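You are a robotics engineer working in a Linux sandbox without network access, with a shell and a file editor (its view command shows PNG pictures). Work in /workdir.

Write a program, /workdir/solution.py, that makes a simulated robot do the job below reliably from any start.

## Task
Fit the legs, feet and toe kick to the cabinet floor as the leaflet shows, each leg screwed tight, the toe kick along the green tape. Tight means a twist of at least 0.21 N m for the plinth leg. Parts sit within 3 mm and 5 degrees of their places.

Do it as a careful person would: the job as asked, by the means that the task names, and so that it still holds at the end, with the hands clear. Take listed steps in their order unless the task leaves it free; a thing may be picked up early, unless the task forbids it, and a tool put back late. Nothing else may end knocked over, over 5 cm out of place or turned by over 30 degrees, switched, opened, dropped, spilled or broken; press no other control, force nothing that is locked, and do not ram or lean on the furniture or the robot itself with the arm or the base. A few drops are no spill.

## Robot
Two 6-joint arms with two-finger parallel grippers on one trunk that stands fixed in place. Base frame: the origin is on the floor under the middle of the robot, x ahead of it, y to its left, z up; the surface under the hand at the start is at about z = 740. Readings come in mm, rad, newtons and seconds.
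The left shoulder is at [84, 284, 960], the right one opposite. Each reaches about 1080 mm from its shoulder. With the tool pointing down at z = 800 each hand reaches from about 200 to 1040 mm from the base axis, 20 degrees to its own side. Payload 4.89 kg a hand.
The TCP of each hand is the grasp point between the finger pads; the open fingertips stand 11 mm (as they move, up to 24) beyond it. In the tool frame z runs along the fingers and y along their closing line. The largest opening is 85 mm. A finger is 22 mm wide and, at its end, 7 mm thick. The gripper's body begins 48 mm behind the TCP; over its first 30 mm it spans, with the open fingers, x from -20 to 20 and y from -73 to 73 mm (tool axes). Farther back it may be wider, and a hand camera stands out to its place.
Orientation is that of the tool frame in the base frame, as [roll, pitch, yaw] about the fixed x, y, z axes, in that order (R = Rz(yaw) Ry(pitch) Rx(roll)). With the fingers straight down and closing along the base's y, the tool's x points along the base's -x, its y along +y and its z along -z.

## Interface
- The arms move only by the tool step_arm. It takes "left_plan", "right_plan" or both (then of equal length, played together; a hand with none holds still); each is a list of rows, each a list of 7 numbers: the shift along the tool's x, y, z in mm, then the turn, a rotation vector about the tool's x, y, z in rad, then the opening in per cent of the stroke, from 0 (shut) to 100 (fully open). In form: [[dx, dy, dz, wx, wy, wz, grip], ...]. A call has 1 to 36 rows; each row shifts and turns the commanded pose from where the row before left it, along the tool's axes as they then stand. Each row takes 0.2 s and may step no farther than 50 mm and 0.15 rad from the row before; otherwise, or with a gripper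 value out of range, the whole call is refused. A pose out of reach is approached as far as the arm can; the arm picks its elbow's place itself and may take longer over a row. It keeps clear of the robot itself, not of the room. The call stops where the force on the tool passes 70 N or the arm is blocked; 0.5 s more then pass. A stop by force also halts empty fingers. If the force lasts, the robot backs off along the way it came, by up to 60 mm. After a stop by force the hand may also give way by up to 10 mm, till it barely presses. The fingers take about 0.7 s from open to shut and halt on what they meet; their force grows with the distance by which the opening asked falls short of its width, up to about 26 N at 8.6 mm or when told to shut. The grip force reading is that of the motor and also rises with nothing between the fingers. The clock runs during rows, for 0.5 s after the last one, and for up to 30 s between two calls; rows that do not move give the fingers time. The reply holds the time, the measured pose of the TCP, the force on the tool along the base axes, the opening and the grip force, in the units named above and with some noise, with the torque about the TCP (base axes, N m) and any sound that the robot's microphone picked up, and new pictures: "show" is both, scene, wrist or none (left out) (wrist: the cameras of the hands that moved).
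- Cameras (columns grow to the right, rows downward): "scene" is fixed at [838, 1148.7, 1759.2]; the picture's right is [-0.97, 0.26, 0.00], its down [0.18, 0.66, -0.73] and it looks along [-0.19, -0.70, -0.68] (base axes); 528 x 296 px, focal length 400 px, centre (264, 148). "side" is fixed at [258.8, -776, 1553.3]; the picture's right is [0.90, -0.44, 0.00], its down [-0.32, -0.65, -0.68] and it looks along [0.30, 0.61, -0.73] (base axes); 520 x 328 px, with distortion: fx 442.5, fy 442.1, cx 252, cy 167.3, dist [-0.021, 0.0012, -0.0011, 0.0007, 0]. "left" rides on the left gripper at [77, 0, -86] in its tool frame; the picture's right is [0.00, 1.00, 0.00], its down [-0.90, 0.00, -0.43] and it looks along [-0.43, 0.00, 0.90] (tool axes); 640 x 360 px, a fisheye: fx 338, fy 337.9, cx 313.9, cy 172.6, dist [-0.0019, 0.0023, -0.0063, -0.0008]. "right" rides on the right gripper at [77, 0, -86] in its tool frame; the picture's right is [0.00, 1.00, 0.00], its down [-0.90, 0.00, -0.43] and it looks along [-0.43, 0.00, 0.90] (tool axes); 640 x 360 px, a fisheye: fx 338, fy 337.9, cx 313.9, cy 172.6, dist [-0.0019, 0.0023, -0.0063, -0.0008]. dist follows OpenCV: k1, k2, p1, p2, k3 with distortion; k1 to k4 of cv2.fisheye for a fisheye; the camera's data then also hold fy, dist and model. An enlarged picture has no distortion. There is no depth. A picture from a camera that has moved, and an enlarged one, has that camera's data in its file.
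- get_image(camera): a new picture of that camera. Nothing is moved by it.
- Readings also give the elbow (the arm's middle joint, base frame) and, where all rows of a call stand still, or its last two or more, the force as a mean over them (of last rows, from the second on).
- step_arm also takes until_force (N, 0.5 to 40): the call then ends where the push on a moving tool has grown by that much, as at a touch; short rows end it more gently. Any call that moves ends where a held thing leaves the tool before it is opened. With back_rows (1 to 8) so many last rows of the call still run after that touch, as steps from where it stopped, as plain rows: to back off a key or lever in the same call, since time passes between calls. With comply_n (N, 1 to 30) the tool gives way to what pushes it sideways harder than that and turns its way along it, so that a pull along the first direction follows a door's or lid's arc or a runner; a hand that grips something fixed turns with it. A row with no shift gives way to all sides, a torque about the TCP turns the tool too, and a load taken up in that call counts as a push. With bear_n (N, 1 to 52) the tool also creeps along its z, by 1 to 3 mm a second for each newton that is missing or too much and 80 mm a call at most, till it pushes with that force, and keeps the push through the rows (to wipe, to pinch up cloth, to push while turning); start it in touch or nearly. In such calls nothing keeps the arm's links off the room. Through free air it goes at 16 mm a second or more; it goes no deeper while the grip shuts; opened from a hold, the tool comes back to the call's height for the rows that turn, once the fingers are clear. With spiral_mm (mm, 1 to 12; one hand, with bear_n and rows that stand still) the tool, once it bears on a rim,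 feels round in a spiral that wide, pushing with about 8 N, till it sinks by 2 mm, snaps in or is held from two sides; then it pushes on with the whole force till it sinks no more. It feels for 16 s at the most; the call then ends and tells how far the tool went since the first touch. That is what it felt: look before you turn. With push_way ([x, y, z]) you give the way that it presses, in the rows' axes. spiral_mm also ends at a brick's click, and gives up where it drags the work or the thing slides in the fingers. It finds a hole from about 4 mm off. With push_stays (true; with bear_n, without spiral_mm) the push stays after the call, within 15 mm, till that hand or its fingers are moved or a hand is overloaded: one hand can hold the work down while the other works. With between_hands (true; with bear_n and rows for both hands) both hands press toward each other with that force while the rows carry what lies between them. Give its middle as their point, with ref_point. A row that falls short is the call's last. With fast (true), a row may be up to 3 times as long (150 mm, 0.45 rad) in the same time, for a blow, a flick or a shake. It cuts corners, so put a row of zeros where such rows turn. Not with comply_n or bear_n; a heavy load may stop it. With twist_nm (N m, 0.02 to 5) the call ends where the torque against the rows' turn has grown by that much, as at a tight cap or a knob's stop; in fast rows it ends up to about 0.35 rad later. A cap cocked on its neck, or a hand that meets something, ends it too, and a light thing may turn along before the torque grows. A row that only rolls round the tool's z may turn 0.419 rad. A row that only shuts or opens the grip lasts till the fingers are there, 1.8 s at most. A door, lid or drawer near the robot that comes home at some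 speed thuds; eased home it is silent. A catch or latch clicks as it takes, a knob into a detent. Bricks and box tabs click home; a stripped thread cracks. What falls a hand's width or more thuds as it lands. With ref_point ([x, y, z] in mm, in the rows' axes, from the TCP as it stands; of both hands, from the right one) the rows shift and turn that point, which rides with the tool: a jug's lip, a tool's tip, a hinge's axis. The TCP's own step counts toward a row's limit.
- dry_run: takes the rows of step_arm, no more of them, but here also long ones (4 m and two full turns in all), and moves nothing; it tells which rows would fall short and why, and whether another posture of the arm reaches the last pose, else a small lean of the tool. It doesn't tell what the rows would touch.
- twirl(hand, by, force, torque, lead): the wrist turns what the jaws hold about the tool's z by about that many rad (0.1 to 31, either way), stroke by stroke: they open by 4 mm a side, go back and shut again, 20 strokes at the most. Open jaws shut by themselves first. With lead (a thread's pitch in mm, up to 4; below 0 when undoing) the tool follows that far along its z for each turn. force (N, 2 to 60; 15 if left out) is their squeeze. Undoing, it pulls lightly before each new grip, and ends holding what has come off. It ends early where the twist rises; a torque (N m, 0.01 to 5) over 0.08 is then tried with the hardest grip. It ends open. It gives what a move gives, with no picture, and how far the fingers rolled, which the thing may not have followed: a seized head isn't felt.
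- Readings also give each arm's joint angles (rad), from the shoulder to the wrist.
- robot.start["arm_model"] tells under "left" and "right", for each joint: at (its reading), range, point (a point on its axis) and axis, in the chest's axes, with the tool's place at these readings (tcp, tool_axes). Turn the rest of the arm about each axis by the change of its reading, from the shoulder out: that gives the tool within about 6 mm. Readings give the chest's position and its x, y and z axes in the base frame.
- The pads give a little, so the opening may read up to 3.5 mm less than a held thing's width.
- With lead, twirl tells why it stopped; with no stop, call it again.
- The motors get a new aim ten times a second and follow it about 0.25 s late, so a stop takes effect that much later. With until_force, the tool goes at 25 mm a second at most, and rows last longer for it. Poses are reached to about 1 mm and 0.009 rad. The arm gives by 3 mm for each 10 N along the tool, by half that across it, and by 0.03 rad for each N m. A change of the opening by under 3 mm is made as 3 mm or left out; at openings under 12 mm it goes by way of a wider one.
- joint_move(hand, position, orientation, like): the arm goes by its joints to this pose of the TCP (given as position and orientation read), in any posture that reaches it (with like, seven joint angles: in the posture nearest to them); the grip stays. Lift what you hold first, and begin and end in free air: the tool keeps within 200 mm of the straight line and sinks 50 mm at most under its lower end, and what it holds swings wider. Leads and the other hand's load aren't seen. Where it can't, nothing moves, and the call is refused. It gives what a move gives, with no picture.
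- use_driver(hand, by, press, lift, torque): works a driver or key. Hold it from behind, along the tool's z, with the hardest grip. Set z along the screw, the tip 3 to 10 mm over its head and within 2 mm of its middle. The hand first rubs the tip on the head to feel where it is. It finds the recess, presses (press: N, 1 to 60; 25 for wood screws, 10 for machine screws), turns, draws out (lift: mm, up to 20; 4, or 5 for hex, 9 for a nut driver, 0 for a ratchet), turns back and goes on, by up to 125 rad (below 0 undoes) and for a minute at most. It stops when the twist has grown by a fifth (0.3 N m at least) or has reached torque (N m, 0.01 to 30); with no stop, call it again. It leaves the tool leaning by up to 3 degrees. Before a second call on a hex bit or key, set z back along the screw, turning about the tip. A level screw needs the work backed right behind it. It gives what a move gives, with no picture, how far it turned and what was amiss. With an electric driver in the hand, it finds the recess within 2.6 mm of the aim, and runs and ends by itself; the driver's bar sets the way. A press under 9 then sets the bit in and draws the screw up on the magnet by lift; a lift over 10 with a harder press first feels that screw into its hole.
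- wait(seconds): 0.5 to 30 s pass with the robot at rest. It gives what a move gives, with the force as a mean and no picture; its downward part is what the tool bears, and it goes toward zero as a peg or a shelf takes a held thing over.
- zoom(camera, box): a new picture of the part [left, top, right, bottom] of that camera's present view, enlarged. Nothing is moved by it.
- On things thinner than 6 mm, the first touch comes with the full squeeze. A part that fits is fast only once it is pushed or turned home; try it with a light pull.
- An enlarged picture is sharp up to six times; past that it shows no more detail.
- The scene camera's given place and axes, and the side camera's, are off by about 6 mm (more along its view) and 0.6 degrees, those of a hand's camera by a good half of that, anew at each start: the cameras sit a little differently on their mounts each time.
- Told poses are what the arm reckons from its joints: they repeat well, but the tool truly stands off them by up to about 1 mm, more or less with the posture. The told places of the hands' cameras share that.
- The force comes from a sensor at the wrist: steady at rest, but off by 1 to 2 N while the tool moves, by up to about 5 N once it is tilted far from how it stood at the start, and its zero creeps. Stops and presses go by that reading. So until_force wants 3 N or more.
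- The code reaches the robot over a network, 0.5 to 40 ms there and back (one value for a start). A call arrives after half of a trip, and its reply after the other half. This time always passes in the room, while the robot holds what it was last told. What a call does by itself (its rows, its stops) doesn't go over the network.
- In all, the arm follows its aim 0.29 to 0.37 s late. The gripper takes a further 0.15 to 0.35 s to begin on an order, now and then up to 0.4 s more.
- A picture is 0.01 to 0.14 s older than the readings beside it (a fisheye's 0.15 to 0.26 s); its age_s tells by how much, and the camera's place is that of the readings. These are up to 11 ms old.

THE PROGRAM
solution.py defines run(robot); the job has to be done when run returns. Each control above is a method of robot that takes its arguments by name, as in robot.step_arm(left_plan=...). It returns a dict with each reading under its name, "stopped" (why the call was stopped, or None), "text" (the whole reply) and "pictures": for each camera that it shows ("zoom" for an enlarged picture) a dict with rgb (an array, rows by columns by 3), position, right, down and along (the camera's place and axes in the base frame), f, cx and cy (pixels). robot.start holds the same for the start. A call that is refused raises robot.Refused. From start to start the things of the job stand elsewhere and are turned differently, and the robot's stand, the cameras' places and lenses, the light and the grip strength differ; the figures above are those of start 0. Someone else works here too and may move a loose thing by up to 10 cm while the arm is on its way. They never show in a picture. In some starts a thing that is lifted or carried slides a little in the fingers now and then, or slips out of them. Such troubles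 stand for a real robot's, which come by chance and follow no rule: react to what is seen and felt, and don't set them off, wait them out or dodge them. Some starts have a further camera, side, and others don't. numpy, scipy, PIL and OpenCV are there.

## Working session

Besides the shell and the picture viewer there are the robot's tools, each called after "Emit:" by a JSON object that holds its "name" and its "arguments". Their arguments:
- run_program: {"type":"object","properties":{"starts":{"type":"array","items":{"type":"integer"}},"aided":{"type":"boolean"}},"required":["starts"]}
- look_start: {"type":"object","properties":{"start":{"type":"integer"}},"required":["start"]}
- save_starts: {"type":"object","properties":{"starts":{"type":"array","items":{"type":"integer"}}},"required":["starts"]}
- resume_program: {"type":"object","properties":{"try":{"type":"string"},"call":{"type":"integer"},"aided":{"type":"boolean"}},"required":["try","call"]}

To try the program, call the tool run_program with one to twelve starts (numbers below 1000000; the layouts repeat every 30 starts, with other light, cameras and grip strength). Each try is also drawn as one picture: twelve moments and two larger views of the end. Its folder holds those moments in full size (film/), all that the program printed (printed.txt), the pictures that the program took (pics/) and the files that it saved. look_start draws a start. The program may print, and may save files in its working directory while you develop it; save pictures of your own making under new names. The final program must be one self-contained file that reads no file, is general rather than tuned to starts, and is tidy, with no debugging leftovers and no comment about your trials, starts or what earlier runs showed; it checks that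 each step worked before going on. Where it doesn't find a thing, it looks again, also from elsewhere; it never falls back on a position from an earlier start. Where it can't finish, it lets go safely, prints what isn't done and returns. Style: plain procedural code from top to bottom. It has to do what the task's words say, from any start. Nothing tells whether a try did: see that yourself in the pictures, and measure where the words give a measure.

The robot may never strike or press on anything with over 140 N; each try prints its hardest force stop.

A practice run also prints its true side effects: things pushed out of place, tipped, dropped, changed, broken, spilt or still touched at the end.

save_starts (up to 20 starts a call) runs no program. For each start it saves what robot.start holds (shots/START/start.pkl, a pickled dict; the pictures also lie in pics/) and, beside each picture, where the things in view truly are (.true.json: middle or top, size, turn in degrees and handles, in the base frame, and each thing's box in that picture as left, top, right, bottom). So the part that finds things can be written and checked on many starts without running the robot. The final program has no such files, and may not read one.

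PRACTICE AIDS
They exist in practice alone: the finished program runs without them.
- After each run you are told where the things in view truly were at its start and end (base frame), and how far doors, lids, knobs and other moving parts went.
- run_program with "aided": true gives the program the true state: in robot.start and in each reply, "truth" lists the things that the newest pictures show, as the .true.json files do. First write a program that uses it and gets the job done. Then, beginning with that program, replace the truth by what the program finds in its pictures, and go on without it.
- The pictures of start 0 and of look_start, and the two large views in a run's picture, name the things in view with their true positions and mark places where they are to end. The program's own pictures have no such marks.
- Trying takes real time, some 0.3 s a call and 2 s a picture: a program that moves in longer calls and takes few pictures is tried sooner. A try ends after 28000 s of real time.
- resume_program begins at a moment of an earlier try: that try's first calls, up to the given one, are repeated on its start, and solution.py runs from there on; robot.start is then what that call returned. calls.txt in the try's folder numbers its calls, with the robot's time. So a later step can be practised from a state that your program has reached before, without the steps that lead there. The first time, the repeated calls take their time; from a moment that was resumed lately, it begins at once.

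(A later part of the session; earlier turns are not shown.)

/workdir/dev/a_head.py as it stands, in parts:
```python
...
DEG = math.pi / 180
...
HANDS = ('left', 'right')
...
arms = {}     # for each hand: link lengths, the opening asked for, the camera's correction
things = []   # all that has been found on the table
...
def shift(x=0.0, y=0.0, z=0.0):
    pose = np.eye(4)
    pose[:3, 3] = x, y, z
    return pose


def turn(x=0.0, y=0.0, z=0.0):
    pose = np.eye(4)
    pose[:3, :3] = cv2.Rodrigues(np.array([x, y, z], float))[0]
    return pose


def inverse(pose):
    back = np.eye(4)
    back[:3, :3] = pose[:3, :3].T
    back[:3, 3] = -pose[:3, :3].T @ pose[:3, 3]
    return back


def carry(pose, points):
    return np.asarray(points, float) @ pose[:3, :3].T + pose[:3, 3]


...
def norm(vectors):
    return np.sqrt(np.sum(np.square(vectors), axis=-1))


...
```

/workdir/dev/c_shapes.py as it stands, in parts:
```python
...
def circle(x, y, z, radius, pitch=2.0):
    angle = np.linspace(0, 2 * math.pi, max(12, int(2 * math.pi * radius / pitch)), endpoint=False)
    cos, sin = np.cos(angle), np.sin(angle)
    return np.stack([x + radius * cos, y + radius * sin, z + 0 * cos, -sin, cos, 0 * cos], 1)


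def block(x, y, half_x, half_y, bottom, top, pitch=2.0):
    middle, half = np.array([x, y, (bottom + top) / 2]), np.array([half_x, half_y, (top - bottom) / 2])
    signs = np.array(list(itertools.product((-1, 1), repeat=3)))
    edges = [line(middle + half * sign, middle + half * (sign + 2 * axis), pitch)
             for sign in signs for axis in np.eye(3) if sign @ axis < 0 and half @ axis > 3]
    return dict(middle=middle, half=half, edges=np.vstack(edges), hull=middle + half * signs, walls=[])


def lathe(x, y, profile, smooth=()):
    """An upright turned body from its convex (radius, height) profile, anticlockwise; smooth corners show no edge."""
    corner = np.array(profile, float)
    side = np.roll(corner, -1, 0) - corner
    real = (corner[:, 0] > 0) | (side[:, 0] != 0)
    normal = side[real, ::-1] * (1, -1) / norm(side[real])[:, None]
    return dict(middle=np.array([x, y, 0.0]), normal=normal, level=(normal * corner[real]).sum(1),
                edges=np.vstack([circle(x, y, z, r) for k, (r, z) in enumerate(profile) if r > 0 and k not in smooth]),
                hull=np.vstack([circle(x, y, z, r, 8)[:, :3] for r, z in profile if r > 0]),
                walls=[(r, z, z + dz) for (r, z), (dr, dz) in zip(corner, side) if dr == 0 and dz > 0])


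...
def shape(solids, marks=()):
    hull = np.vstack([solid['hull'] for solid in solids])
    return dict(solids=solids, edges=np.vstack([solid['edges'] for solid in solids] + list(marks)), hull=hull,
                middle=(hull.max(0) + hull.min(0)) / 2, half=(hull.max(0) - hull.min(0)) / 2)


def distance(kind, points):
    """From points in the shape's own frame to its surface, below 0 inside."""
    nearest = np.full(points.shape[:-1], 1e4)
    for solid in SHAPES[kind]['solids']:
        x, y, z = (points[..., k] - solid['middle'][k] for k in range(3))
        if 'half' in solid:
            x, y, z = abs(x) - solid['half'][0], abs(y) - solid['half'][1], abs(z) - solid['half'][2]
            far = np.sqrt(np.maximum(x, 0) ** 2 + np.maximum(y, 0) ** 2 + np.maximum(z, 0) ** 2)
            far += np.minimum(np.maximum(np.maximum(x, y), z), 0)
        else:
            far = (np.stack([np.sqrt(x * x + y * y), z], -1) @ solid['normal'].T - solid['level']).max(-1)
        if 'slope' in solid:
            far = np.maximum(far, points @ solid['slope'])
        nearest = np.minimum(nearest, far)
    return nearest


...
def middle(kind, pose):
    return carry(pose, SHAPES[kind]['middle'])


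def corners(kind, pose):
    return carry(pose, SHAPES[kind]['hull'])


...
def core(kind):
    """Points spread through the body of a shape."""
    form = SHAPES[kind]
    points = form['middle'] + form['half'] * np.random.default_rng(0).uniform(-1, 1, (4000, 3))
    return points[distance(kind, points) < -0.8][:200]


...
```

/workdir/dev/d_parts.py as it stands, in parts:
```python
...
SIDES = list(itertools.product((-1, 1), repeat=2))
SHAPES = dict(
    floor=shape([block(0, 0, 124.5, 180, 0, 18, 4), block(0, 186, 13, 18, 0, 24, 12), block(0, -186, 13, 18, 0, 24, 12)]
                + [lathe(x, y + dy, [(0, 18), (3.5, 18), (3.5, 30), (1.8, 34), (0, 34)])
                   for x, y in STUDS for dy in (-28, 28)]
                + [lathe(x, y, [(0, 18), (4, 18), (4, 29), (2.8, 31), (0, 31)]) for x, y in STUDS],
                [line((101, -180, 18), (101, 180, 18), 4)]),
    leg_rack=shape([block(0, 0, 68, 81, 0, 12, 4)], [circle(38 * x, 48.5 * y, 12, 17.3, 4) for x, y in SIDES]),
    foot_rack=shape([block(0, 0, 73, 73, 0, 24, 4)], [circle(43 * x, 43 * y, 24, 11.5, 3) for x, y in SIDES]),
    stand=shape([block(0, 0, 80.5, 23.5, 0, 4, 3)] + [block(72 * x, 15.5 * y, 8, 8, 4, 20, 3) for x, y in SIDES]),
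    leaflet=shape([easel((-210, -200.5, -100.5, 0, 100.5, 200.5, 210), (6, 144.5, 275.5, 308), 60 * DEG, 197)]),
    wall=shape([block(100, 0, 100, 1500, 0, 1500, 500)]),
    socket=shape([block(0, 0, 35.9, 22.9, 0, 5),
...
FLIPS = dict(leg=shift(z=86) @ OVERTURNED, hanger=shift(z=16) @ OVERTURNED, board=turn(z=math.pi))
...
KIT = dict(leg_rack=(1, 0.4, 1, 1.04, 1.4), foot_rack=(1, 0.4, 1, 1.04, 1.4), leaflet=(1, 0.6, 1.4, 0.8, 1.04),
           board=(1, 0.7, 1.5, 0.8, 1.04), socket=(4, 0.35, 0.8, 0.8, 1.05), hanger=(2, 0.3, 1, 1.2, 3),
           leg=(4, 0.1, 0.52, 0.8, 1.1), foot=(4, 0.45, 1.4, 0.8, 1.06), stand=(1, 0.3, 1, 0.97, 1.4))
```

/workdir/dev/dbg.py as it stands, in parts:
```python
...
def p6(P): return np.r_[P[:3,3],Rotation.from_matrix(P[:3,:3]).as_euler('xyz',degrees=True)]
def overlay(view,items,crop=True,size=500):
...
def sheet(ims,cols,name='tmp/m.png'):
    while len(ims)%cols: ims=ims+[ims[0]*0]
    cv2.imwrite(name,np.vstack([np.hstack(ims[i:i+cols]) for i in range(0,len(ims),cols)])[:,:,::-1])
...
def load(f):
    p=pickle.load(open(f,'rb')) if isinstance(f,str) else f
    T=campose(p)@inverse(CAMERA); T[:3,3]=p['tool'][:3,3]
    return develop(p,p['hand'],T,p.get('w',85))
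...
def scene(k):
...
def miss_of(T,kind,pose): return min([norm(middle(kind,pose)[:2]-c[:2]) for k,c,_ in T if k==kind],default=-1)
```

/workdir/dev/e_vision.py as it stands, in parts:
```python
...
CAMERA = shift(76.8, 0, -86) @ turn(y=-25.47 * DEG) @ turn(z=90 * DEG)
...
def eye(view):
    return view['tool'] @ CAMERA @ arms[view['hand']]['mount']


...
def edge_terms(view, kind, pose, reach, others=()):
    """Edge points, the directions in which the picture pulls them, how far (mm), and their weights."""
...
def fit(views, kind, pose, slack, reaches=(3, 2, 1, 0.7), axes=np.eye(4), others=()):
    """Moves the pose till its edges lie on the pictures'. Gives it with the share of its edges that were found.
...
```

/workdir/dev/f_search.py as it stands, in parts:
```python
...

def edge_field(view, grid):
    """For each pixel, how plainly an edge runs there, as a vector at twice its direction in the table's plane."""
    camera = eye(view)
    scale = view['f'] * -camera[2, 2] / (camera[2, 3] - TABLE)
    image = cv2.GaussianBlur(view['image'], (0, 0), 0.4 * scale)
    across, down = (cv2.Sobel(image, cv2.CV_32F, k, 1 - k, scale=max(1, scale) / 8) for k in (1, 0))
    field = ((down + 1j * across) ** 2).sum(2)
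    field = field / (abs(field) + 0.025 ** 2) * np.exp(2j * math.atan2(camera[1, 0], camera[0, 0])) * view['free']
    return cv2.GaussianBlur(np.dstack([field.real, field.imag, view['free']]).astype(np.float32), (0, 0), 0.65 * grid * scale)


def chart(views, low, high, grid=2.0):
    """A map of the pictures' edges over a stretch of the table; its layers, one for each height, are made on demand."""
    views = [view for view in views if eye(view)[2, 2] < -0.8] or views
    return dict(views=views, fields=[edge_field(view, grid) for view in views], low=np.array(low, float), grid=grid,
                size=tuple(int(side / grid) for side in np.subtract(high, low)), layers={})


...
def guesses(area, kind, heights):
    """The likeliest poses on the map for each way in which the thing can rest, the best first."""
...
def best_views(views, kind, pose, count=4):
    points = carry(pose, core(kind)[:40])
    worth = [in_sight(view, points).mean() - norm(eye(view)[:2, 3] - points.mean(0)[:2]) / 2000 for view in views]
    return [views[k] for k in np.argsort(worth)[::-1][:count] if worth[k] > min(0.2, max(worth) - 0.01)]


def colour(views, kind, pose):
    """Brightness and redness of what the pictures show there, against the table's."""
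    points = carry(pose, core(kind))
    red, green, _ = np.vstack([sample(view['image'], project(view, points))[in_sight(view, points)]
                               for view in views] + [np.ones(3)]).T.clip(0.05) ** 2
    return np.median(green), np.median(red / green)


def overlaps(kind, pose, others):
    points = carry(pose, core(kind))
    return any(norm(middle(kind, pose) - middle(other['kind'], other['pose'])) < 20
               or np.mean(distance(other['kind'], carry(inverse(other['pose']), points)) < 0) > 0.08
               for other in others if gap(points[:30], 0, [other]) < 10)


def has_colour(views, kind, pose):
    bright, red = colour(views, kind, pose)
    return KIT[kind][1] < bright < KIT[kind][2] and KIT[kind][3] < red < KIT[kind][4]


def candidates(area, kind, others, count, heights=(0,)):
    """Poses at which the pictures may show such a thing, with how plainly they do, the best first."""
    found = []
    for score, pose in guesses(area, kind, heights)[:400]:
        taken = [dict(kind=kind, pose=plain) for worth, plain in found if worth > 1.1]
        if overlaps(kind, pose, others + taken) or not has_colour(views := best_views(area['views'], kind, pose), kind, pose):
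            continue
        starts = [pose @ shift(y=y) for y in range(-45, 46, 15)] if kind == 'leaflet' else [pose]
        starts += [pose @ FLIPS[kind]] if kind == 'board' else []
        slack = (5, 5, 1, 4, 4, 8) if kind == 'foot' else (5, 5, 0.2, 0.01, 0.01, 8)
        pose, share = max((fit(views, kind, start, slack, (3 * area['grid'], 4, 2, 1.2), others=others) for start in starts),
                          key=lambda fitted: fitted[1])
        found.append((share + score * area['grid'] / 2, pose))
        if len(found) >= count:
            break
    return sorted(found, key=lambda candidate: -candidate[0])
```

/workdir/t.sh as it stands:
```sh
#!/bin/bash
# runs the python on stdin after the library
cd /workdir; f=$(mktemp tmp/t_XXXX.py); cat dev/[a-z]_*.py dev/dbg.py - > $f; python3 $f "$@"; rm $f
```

View /workdir/tmp/m.png

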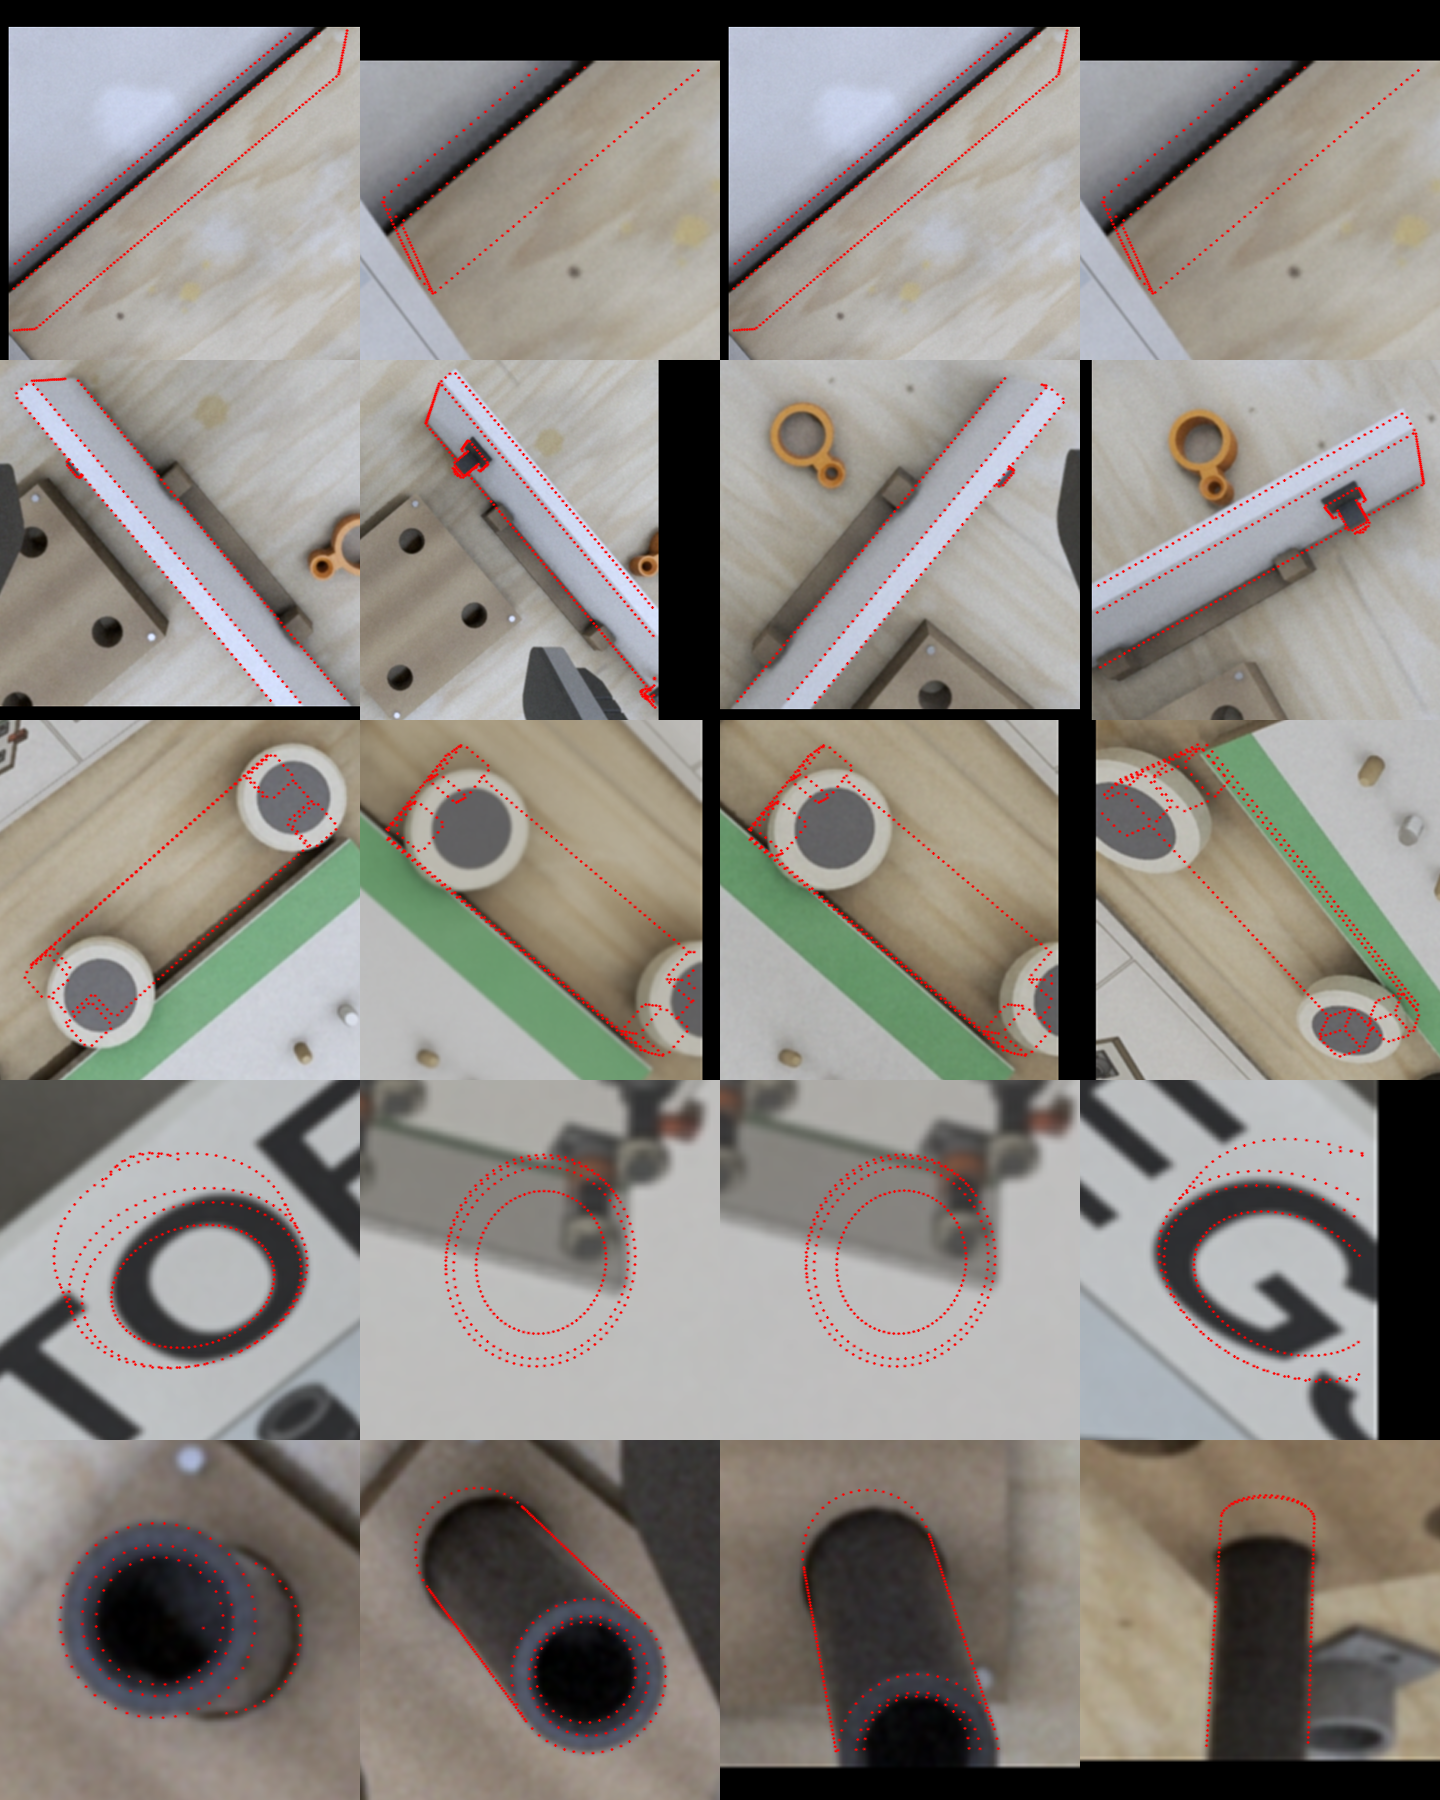

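```bash
cd /workdir && python3 - <<'E'
s=open('dev/c_shapes.py').read()
s=s.replace('''def lathe(''','''def rack(half_x, half_y, top, hole_x, hole_y, radius):
    """A block with four holes."""
    solid = block(0, 0, half_x, half_y, 0, top, 4)
    rims = [circle(x, y, top, radius, 3.5) for x in (-hole_x, hole_x) for y in (-hole_y, hole_y)]
    return dict(solid, edges=np.vstack([solid['edges'], *rims]), holes=(hole_x, hole_y, radius))


def lathe(''')
s=s.replace('''        if 'slope' in solid:
''','''        if 'holes' in solid:
            far = np.maximum(far, solid['holes'][2] - norm(abs(points[..., :2]) - solid['holes'][:2]))
        if 'slope' in solid:
''')
open('dev/c_shapes.py','w').write(s)
s=open('dev/d_parts.py').read()
i=s.index('    leg_rack=shape'); j=s.index('    stand=shape')
s=s[:i]+'''    leg_rack=shape([rack(68, 81, 12, 38, 48.5, 17.3)]),
    foot_rack=shape([rack(73, 73, 24, 43, 43, 11.5)]),
'''+s[j:]
s=s.replace("block(100, 0, 100, 1500, 0, 1500, 500)","block(200, 0, 200, 900, 0, 900, 12)")
open('dev/d_parts.py','w').write(s)
s=open('dev/f_search.py').read()
i=s.index('def overlaps(')
s=s[:i]+'''def has_colour(views, kind, pose):
    bright, red = colour(views, kind, pose)
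    return KIT[kind][1] < bright < KIT[kind][2] and KIT[kind][3] < red < KIT[kind][4]


def overlaps(kind, pose, others):
    for other in others:
        apart, between = norm(middle(kind, pose) - middle(other['kind'], other['pose'])), inverse(other['pose']) @ pose
        if apart < norm(SHAPES[kind]['half']) + norm(SHAPES[other['kind']]['half']):
            inside = (distance(other['kind'], carry(between, core(kind))),
                      distance(kind, carry(inverse(between), core(other['kind']))))
            if apart < 15 or max(np.mean(depth < 0) for depth in inside) > 0.08:
                return True
    return False


def best_fit(views, kind, starts, *settings, **options):
    return max((fit(views, kind, start, *settings, **options) for start in starts), key=lambda fitted: fitted[1])


def candidates(area, kind, others, count, heights=(0,)):
    """Poses at which the pictures may show such a thing, with how plainly they do, the best first."""
    found = []
    for score, pose in guesses(area, kind, heights)[:400]:
        taken = [dict(kind=kind, pose=plain) for worth, plain in found if worth > PLAIN]
        if overlaps(kind, pose, others + taken) or not has_colour(views := best_views(area['views'], kind, pose), kind, pose):
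            continue
        starts = [pose @ shift(y=y) for y in dict(leaflet=range(-45, 46, 15), board=(-12, 0, 12)).get(kind, (0,))]
        starts += [start @ FLIPS[kind] for start in starts if kind == 'board']
        slack = (5, 5, 1, 4, 4, 8) if kind == 'foot' else (5, 5, 1 if kind == 'board' else 0.01, 0.01, 0.01, 8)
        pose, share = best_fit(views, kind, starts, slack, (3 * area['grid'], 4, 2, 1.2), others=others)
        found.append((share + score * area['grid'] / 2, pose))
        if len(found) >= count:
            break
    return sorted(found, key=lambda candidate: -candidate[0])
'''
s=s.replace('''def edge_field(''','''PLAIN = 1.2   # a match that is better than this needs no second look


def edge_field(''',1)
open('dev/f_search.py','w').write(s)
E
cat > tmp/d1.py <<'E'
for k in map(int,sys.argv[1:]):
    V,T=scene(k); t0=time.time(); F=things[0]['pose']
    fine=chart(V,(230,-770),(1130,730),2.5); coarse=chart(V,(230,-770),(1250,730),4); print(k,end=' ')
    for kind,(n,*_) in KIT.items():
        if kind=='stand' and (B:=[t for t in things if t['kind']=='board'][0]['pose'])[2,3]>742:
            R=[best_fit(best_views(V,kind,B,6),kind,[shift(z=740-B[2,3])@B@shift(y=y)@turn(z=90*DEG) for y in range(-40,41,10)],(2,2,.01,.01,.01,1),(5,3,2,1.2),others=things)[::-1]]
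        else: R=candidates(coarse if kind in('leaflet','board','leg_rack','foot_rack') else fine,kind,things,n+4,dict(board=(0,4),foot=(0,)).get(kind,(0,)))
        A=[]
        for w,P in R:
            if not overlaps(kind,P,[a[2] for a in A]): A.append((w,miss_of(T,kind,P),dict(kind=kind,pose=P)))
        things+=[a[2] for a in A[:n]]
        print(kind[:2],' '.join(f"{'' if m<6 else '!' if i<n else '~'}{w*100:.0f}" for i,(w,m,_) in enumerate(A[:n+1]) if i>=n-1 or m>6),end='; ')
        if kind=='leaflet':
            back=carry(inverse(F),corners(kind,things[-1]['pose']))[:,0].max()
            W,s=best_fit([v for v in V if eye(v)[0,3]>750],'wall',[F@shift(back+x) for x in range(0,100,12)],(9,.01,.01,.01,.01,.5),(7,4,2),others=things); things.append(dict(kind='wall',pose=W))
            print('wall',round(back),round((inverse(F)@W)[0,3]),round(s,2),end='; ')
    print(*[p6(inverse(F)@things[i]['pose'])[:2].round(1) for i in (1,2,-1)],flush=True)
    pickle.dump(things,open(f'tmp/things{k}.pkl','wb'))
E
export OMP_NUM_THREADS=1; time (./t.sh $(seq 0 14) < tmp/d1.py > tmp/o1 & ./t.sh $(seq 15 29) < tmp/d1.py > tmp/o2; wait); cat tmp/o1 tmp/o2
```

```text
0 le 145 ~63; fo 151 ~60; le 141 101; wall 468 490 0.98; bo !113 ~103; so 135 ~126; ha 157; le 132 ~76; fo 140 ~42; st !18; [142.7 320.6] [ 113.3 -306.8] [ 453.2 -415.1]
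1 le 165 ~65; fo 154 ~52; le 136 94; wall 430 491 0.67; bo 138 ~92; so 136 ~96; ha 156; le 133 ~77; fo 146 ~68; st 64; [142.4 323. ] [ 112.8 -307.2] [  52.2 -440.7]
2 le 161 ~69; fo 153; le 125; wall 428 491 0.69; bo 127 ~68; so 134 ~86; ha 151; le 134 ~78; fo 121 ~47; st 63; [142.8 323.6] [ 113.4 -307.8] [  49.3 -440.4]
3 le 162 ~59; fo 144; le 116 56; wall 445 490 0.67; bo 133 ~85; so 144 ~83; ha 153; le 127 ~89; fo 145 ~49; st 70; [142.6 321.6] [ 113.6 -308.3] [  49. -440.]
4 le 171 ~66; fo 136; le 128 ~98; wall 443 491 0.69; bo !107 ~103; so 148 ~92; ha 152; le 130 ~76; fo !74 ~50; st !14; [143.2 320. ] [ 113.2 -308.3] [ 453.3 -444.4]
5 le 169 ~66; fo 159 ~54; le 129 59; wall 439 490 0.69; bo 127 ~74; so 146 ~92; ha 156; le 136 ~78; fo 124 ~45; st 100 ~83; [142.8 322.5] [ 113.8 -306.9] [  52.6 -439.5]
6 le 172 ~63; fo 147; le 135 104; wall 456 491 0.89; bo !105 ~98; so 150 ~88; ha 152; le 139 ~37; fo 151 ~82; st !20; [142.6 323.8] [ 113.4 -307.7] [ 455.4 -368.7]
7 le 177 ~77; fo 133 ~57; le 130 ~81; wall 466 491 0.86; bo !119 ~109; so 144 ~79; ha 156; le 126 ~75; fo 132 ~43; st 65; [143.  323.5] [ 113.3 -307.5] [  49.2 -440.3]
8 le 167 ~65; fo 155 ~56; le 126 ~87; wall 473 498 0.82; bo !109 ~103; so 150 ~101; ha 150; le 133 ~89; fo 148 ~42; st !72 ~50; [142.5 321.6] [ 113.2 -308. ] [154.8  41.3]
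9 le 164 ~69; fo 152 ~64; le 132 ~100; wall 474 491 0.85; bo !106 ~102; so 148 ~96; ha 158; le 135 ~81; fo 140 ~44; st 95 ~91; [142.6 322.9] [ 113.3 -307.2] [  51.6 -440.1]
10 le 162 ~62; fo 165 ~54; le 138 99; wall 467 491 0.83; bo !97 ~94; so 146 ~103; ha 157; le 126 ~76; fo 119 ~39; st !88 84; [142.4 322.7] [ 113.4 -307.3] [183.4 773.3]
11 le 164 ~72; fo 139 ~61; le 129 87; wall 464 491 0.76; bo !108 ~105; so 146 ~132; ha 152; le 142 ~74; fo 141 ~45; st 76 ~71; [143.  323.6] [ 113.3 -307.5] [  53.1 -440.9]
12 le 169 ~70; fo 141 ~58; le 100 67; wall 463 490 1.0; bo 135 ~70; so 124 ~81; ha 152; le 136 ~72; fo 141 ~42; st 64; [143.3 322.5] [ 113.  -307.4] [  48.8 -439.8]
13 le 158 ~71; fo 151 ~62; le 125 100; wall -328 -267 0.51; bo !73 ~64; so !102 !95 !90 !75 ~69; ha ; le !82 !80 !45; fo !45 !45 ~44; st !51; [143.2 323.3] [ 113.8 -308.5] [155.3  15.5]
14 le 154 ~66; fo 146 ~63; le 140 ~94; wall 473 491 0.95; bo !111; so 149 ~118; ha 154; le 132 ~77; fo 133 ~48; st !24; [143.2 323.6] [ 113.4 -307.1] [453.3 456.5]
15 le 163 ~59; fo 146 ~46; le 129 ~79; wall 460 496 0.78; bo !104 ~98; so 135 ~74; ha 156; le 132 ~78; fo 144 ~39; st !21; [142.7 321.4] [ 113.1 -307.1] [452.8 467.9]
16 le 162 ~69; fo 147 ~52; le 131 93; wall 463 491 0.76; bo !106 ~101; so 143 ~93; ha 152; le 140 ~69; fo 149 ~40; st 98 ~76; [142.6 323.1] [ 113.4 -307.4] [  52.  -440.3]
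17 le 179 ~72; fo 149 ~66; le 127 ~62; wall 466 490 0.98; bo 141 ~83; so 149 ~112; ha 155; le 126 ~76; fo !40 ~40; st 68; [142.4 323.5] [ 113.7 -306.6] [  49.3 -440. ]
18 le 176 ~67; fo 142 ~65; le 131 82; wall 473 491 0.96; bo !104 ~102; so 149 ~90; ha 156; le 136 ~59; fo 141 ~43; st !16; [142.8 323. ] [ 113.5 -306.7] [ 453.4 -341.9]
19 le 171 ~68; fo 145 ~47; le 139 ~119; wall 442 491 0.73; bo !111 ~100; so 144 ~94; ha 141; le 140 ~75; fo 147 ~62; st !90 86; [142.5 323.6] [ 113.5 -307.1] [118.5 773.3]
20 le 157 ~69; fo 169 ~59; le 131 56; wall 468 490 0.92; bo 128 ~89; so 151 ~94; ha 156; le 134 ~76; fo 143 ~46; st 95 ~86; [142.4 324. ] [ 113.4 -307.8] [  51.9 -439.5]
21 le 157 ~62; fo 158 ~52; le 115 56; wall 457 490 1.0; bo 128 ~70; so 143 ~100; ha 151; le 132 ~81; fo 137 ~41; st 94 ~63; [143.3 323.2] [ 113.5 -308.3] [  52. -440.]
22 le 165 ~74; fo 155 ~61; le 134 ~96; wall 472 491 0.82; bo 142 ~105; so 133 ~106; ha 158; le 137 ~77; fo 145 ~42; st 100 ~80; [142.2 321.9] [ 113.5 -308. ] [  49.7 -439.9]
23 le 169 ~66; fo 136; le 137 ~92; wall 475 490 0.87; bo 137 ~93; so 147 ~89; ha 154; le 134 ~66; fo 149 ~38; st 66; [143.  322.3] [ 113.2 -307.8] [  50.3 -440.7]
24 le 171 ~72; fo 151 ~57; le 127 61; wall 467 490 1.0; bo 130 ~86; so 146 ~75; ha 157; le 140 ~86; fo 133 ~32; st 98 ~62; [143.2 323.6] [ 113.6 -308.1] [  52.4 -440.9]
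25 le 153 ~72; fo 158 ~56; le 127 66; wall 460 491 0.77; bo 135 ~79; so 133 ~92; ha 151; le 128 ~84; fo 149 ~50; st 56; [142.9 323.6] [ 113.7 -308. ] [  51.9 -438.9]
26 le 170 ~65; fo 142 ~57; le 127 ~99; wall 472 491 0.88; bo !107 ~102; so 148 ~86; ha 150; le 134 ~75; fo 143 ~47; st !58 ~51; [142.7 320.8] [ 113.4 -308. ] [152.3 131.2]
27 le 179 ~69; fo 156 ~53; le 131 57; wall 453 491 0.97; bo !92 ~81; so 150 ~95; ha 154; le 145 ~78; fo 142 ~46; st !26; [143.9 322.7] [ 113.6 -307.1] [220.3 252.6]
28 le 160 ~61; fo 162 ~56; le 146 101; wall 458 494 0.77; bo !113 ~105; so 108 ~96; ha 155; le 130 ~81; fo 131 ~47; st !21; [142.7 320.7] [ 112.8 -306.8] [ 453.8 -425.8]
29 le 172 ~71; fo 142 ~60; le 109 61; wall 471 490 0.96; bo 138 ~77; so 141 ~86; ha 153; le 143 ~83; fo !42 ~38; st 64; [143.2 322.9] [ 113.8 -306.6] [  52.2 -440.4]
real	6m12.635s
user	12m13.762s
sys	0m1.121s
```

```bash
cd /workdir && cat dev/shapefit.py | head -30; ./t.sh <<'E'
ims=[]
for k in (12,13,29,3,21):
    TH=pickle.load(open(f'tmp/things{k}.pkl','rb')); print(k,middle('leaflet',TH[3]['pose']),p6(TH[3]['pose'])[5])
for k,kind,i in ((4,'leg_rack',0),(4,'stand',0)):
    V,T=scene(k); TH=pickle.load(open(f'tmp/things{k}.pkl','rb')); t=[t for t in TH if t['kind']==kind][i]
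    if kind=='stand': t['pose']=TH[0]['pose']@shift(51,-440)
    B=best_views(V,kind,t['pose'],3)
    ims+=[overlay(v,[(kind,t['pose'])],True,520) for v in B]
sheet(ims,3)
E
```

```text
def shapefit(kind,make,par,obs,slack,iters=5,reach=(2,1.5,1,0.8,0.6),cal=None):
    """coordinate search of shape parameters by edge support; obs = list of [views,pose]"""
    par=dict(par)
    def cost(pp,reach):
        SHAPES[kind]=make(**pp); tot=0;n=0
        for views,pose in obs:
            for v in views:
                pts,pull,miss,w=edge_terms(v,kind,pose,reach)
                tot+=np.sum(w*np.exp(-(miss/(reach/2.5))**2/2));n+=len(w)
        return tot/n
    for r in reach:
        SHAPES[kind]=make(**par)
        if cal: cal()
        for o in obs: o[1],sc=fit(o[0],kind,o[1],slack,(3,2,1,r))
        for k in par:
            ds=np.array([-1,-.5,0,.5,1])*r*0.5
            cs=np.array([cost({**par,k:par[k]+d},r) for d in ds])
            a,b,c=np.polyfit(ds,cs,2)
            par[k]+=float(np.clip(-b/2/a,ds[0],ds[-1])) if a<0 else ds[cs.argmax()]
    print(kind,{k:round(float(v),2) for k,v in par.items()},round(cost(par,0.6),2),[p6(o[1]) for o in obs])
    return par
12 [1102.39   10.5   873.37] -0.3535209373196853
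13 [262.35 283.91 873.37] 0.11661288700338174
29 [1052.23  -69.19  873.37] -2.7565928377650097
3 [1024.77    9.24  873.37] -3.2778828738669064
21 [1045.13  -37.8   873.37] 0.799301216554717
```

View /workdir/tmp/m.png

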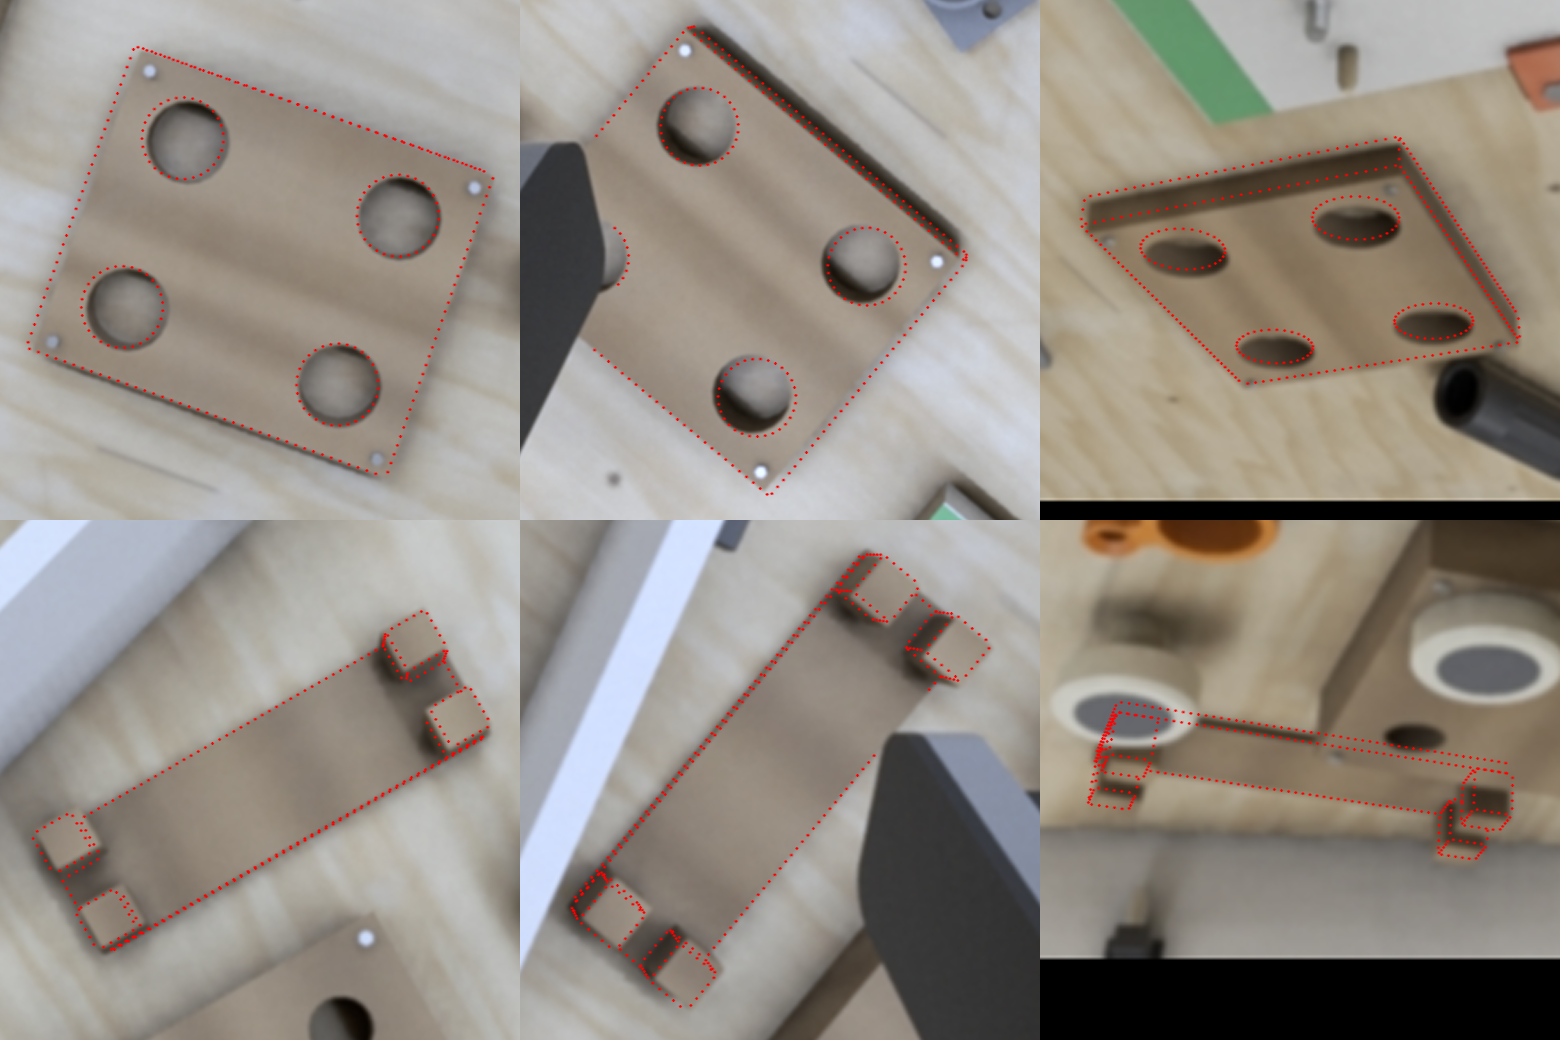

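```bash
cd /workdir && cat > tmp/sf.py <<'E'
S=[]
for k in (4,5,9,16,20,22,24,27):
    V,T=scene(k); F=things[0]['pose']
    for v in V: v['tool']=inverse(F)@eye(v)@inverse(CAMERA)
    S.append(V)
for h in HANDS: arms[h]['mount']=np.eye(4)
def go_(kind,make,par):
    P=shift(par['x'],par['y']); views=[v for V in S for v in best_views([v for v in V if eye(v)[2,2]<-.8],kind,P,3 if kind!='stand' else 2)]
    def cost(pp,reach):
        SHAPES[kind]=make(**pp); tot=0;n=0
        for v in views:
            pts,pull,miss,w=edge_terms(v,kind,shift(pp['x'],pp['y']),reach); tot+=np.sum(w*np.exp(-(miss/(reach/2))**2/2));n+=len(w)
        return tot/n
    for r in (4,3,2,2,1.5,1.5,1.2):
        for k in par:
            ds=np.array([-1,0,1])*r*0.3
            cs=np.array([cost({**par,k:par[k]+d},r) for d in ds]); a,b,c=np.polyfit(ds,cs,2)
            par[k]+=float(np.clip(-b/2/a,ds[0],ds[-1])) if a<0 else ds[cs.argmax()]
    print(kind,{k:round(float(v),2) for k,v in par.items()},round(cost(par,1),2))
go_('leg_rack',lambda x,y,**p: shape([rack(**p)]),dict(x=143,y=323,half_x=67,half_y=80,top=14,hole_x=38,hole_y=48.5,radius=17.3))
go_('foot_rack',lambda x,y,**p: shape([rack(**p)]),dict(x=113.4,y=-307.5,half_x=73,half_y=73,top=24,hole_x=43,hole_y=43,radius=11.5))
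go_('stand',lambda x,y,a,b,h,px,py,w,t: shape([block(0, 0, a, b, 0, h, 3)] + [block(px * i, py * j, w, w, h, t, 3) for i,j in SIDES]),dict(x=51,y=-440,a=80.5,b=23.5,h=4,px=72,py=15.5,w=8,t=20))
E
time ./t.sh < tmp/sf.py
```

```text
leg_rack {'x': 143.03, 'y': 322.39, 'half_x': 67.57, 'half_y': 79.52, 'top': 13.85, 'hole_x': 37.5, 'hole_y': 47.5, 'radius': 17.28} 0.66
foot_rack {'x': 113.22, 'y': -307.52, 'half_x': 72.58, 'half_y': 72.57, 'top': 26.06, 'hole_x': 42.53, 'hole_y': 42.53, 'radius': 11.05} 0.75
stand {'x': 50.69, 'y': -440.11, 'a': 81.95, 'b': 24.65, 'h': 2.15, 'px': 70.0, 'py': 15.85, 'w': 8.41, 't': 21.47} 0.54
real	0m15.658s
user	0m14.847s
sys	0m0.961s
```

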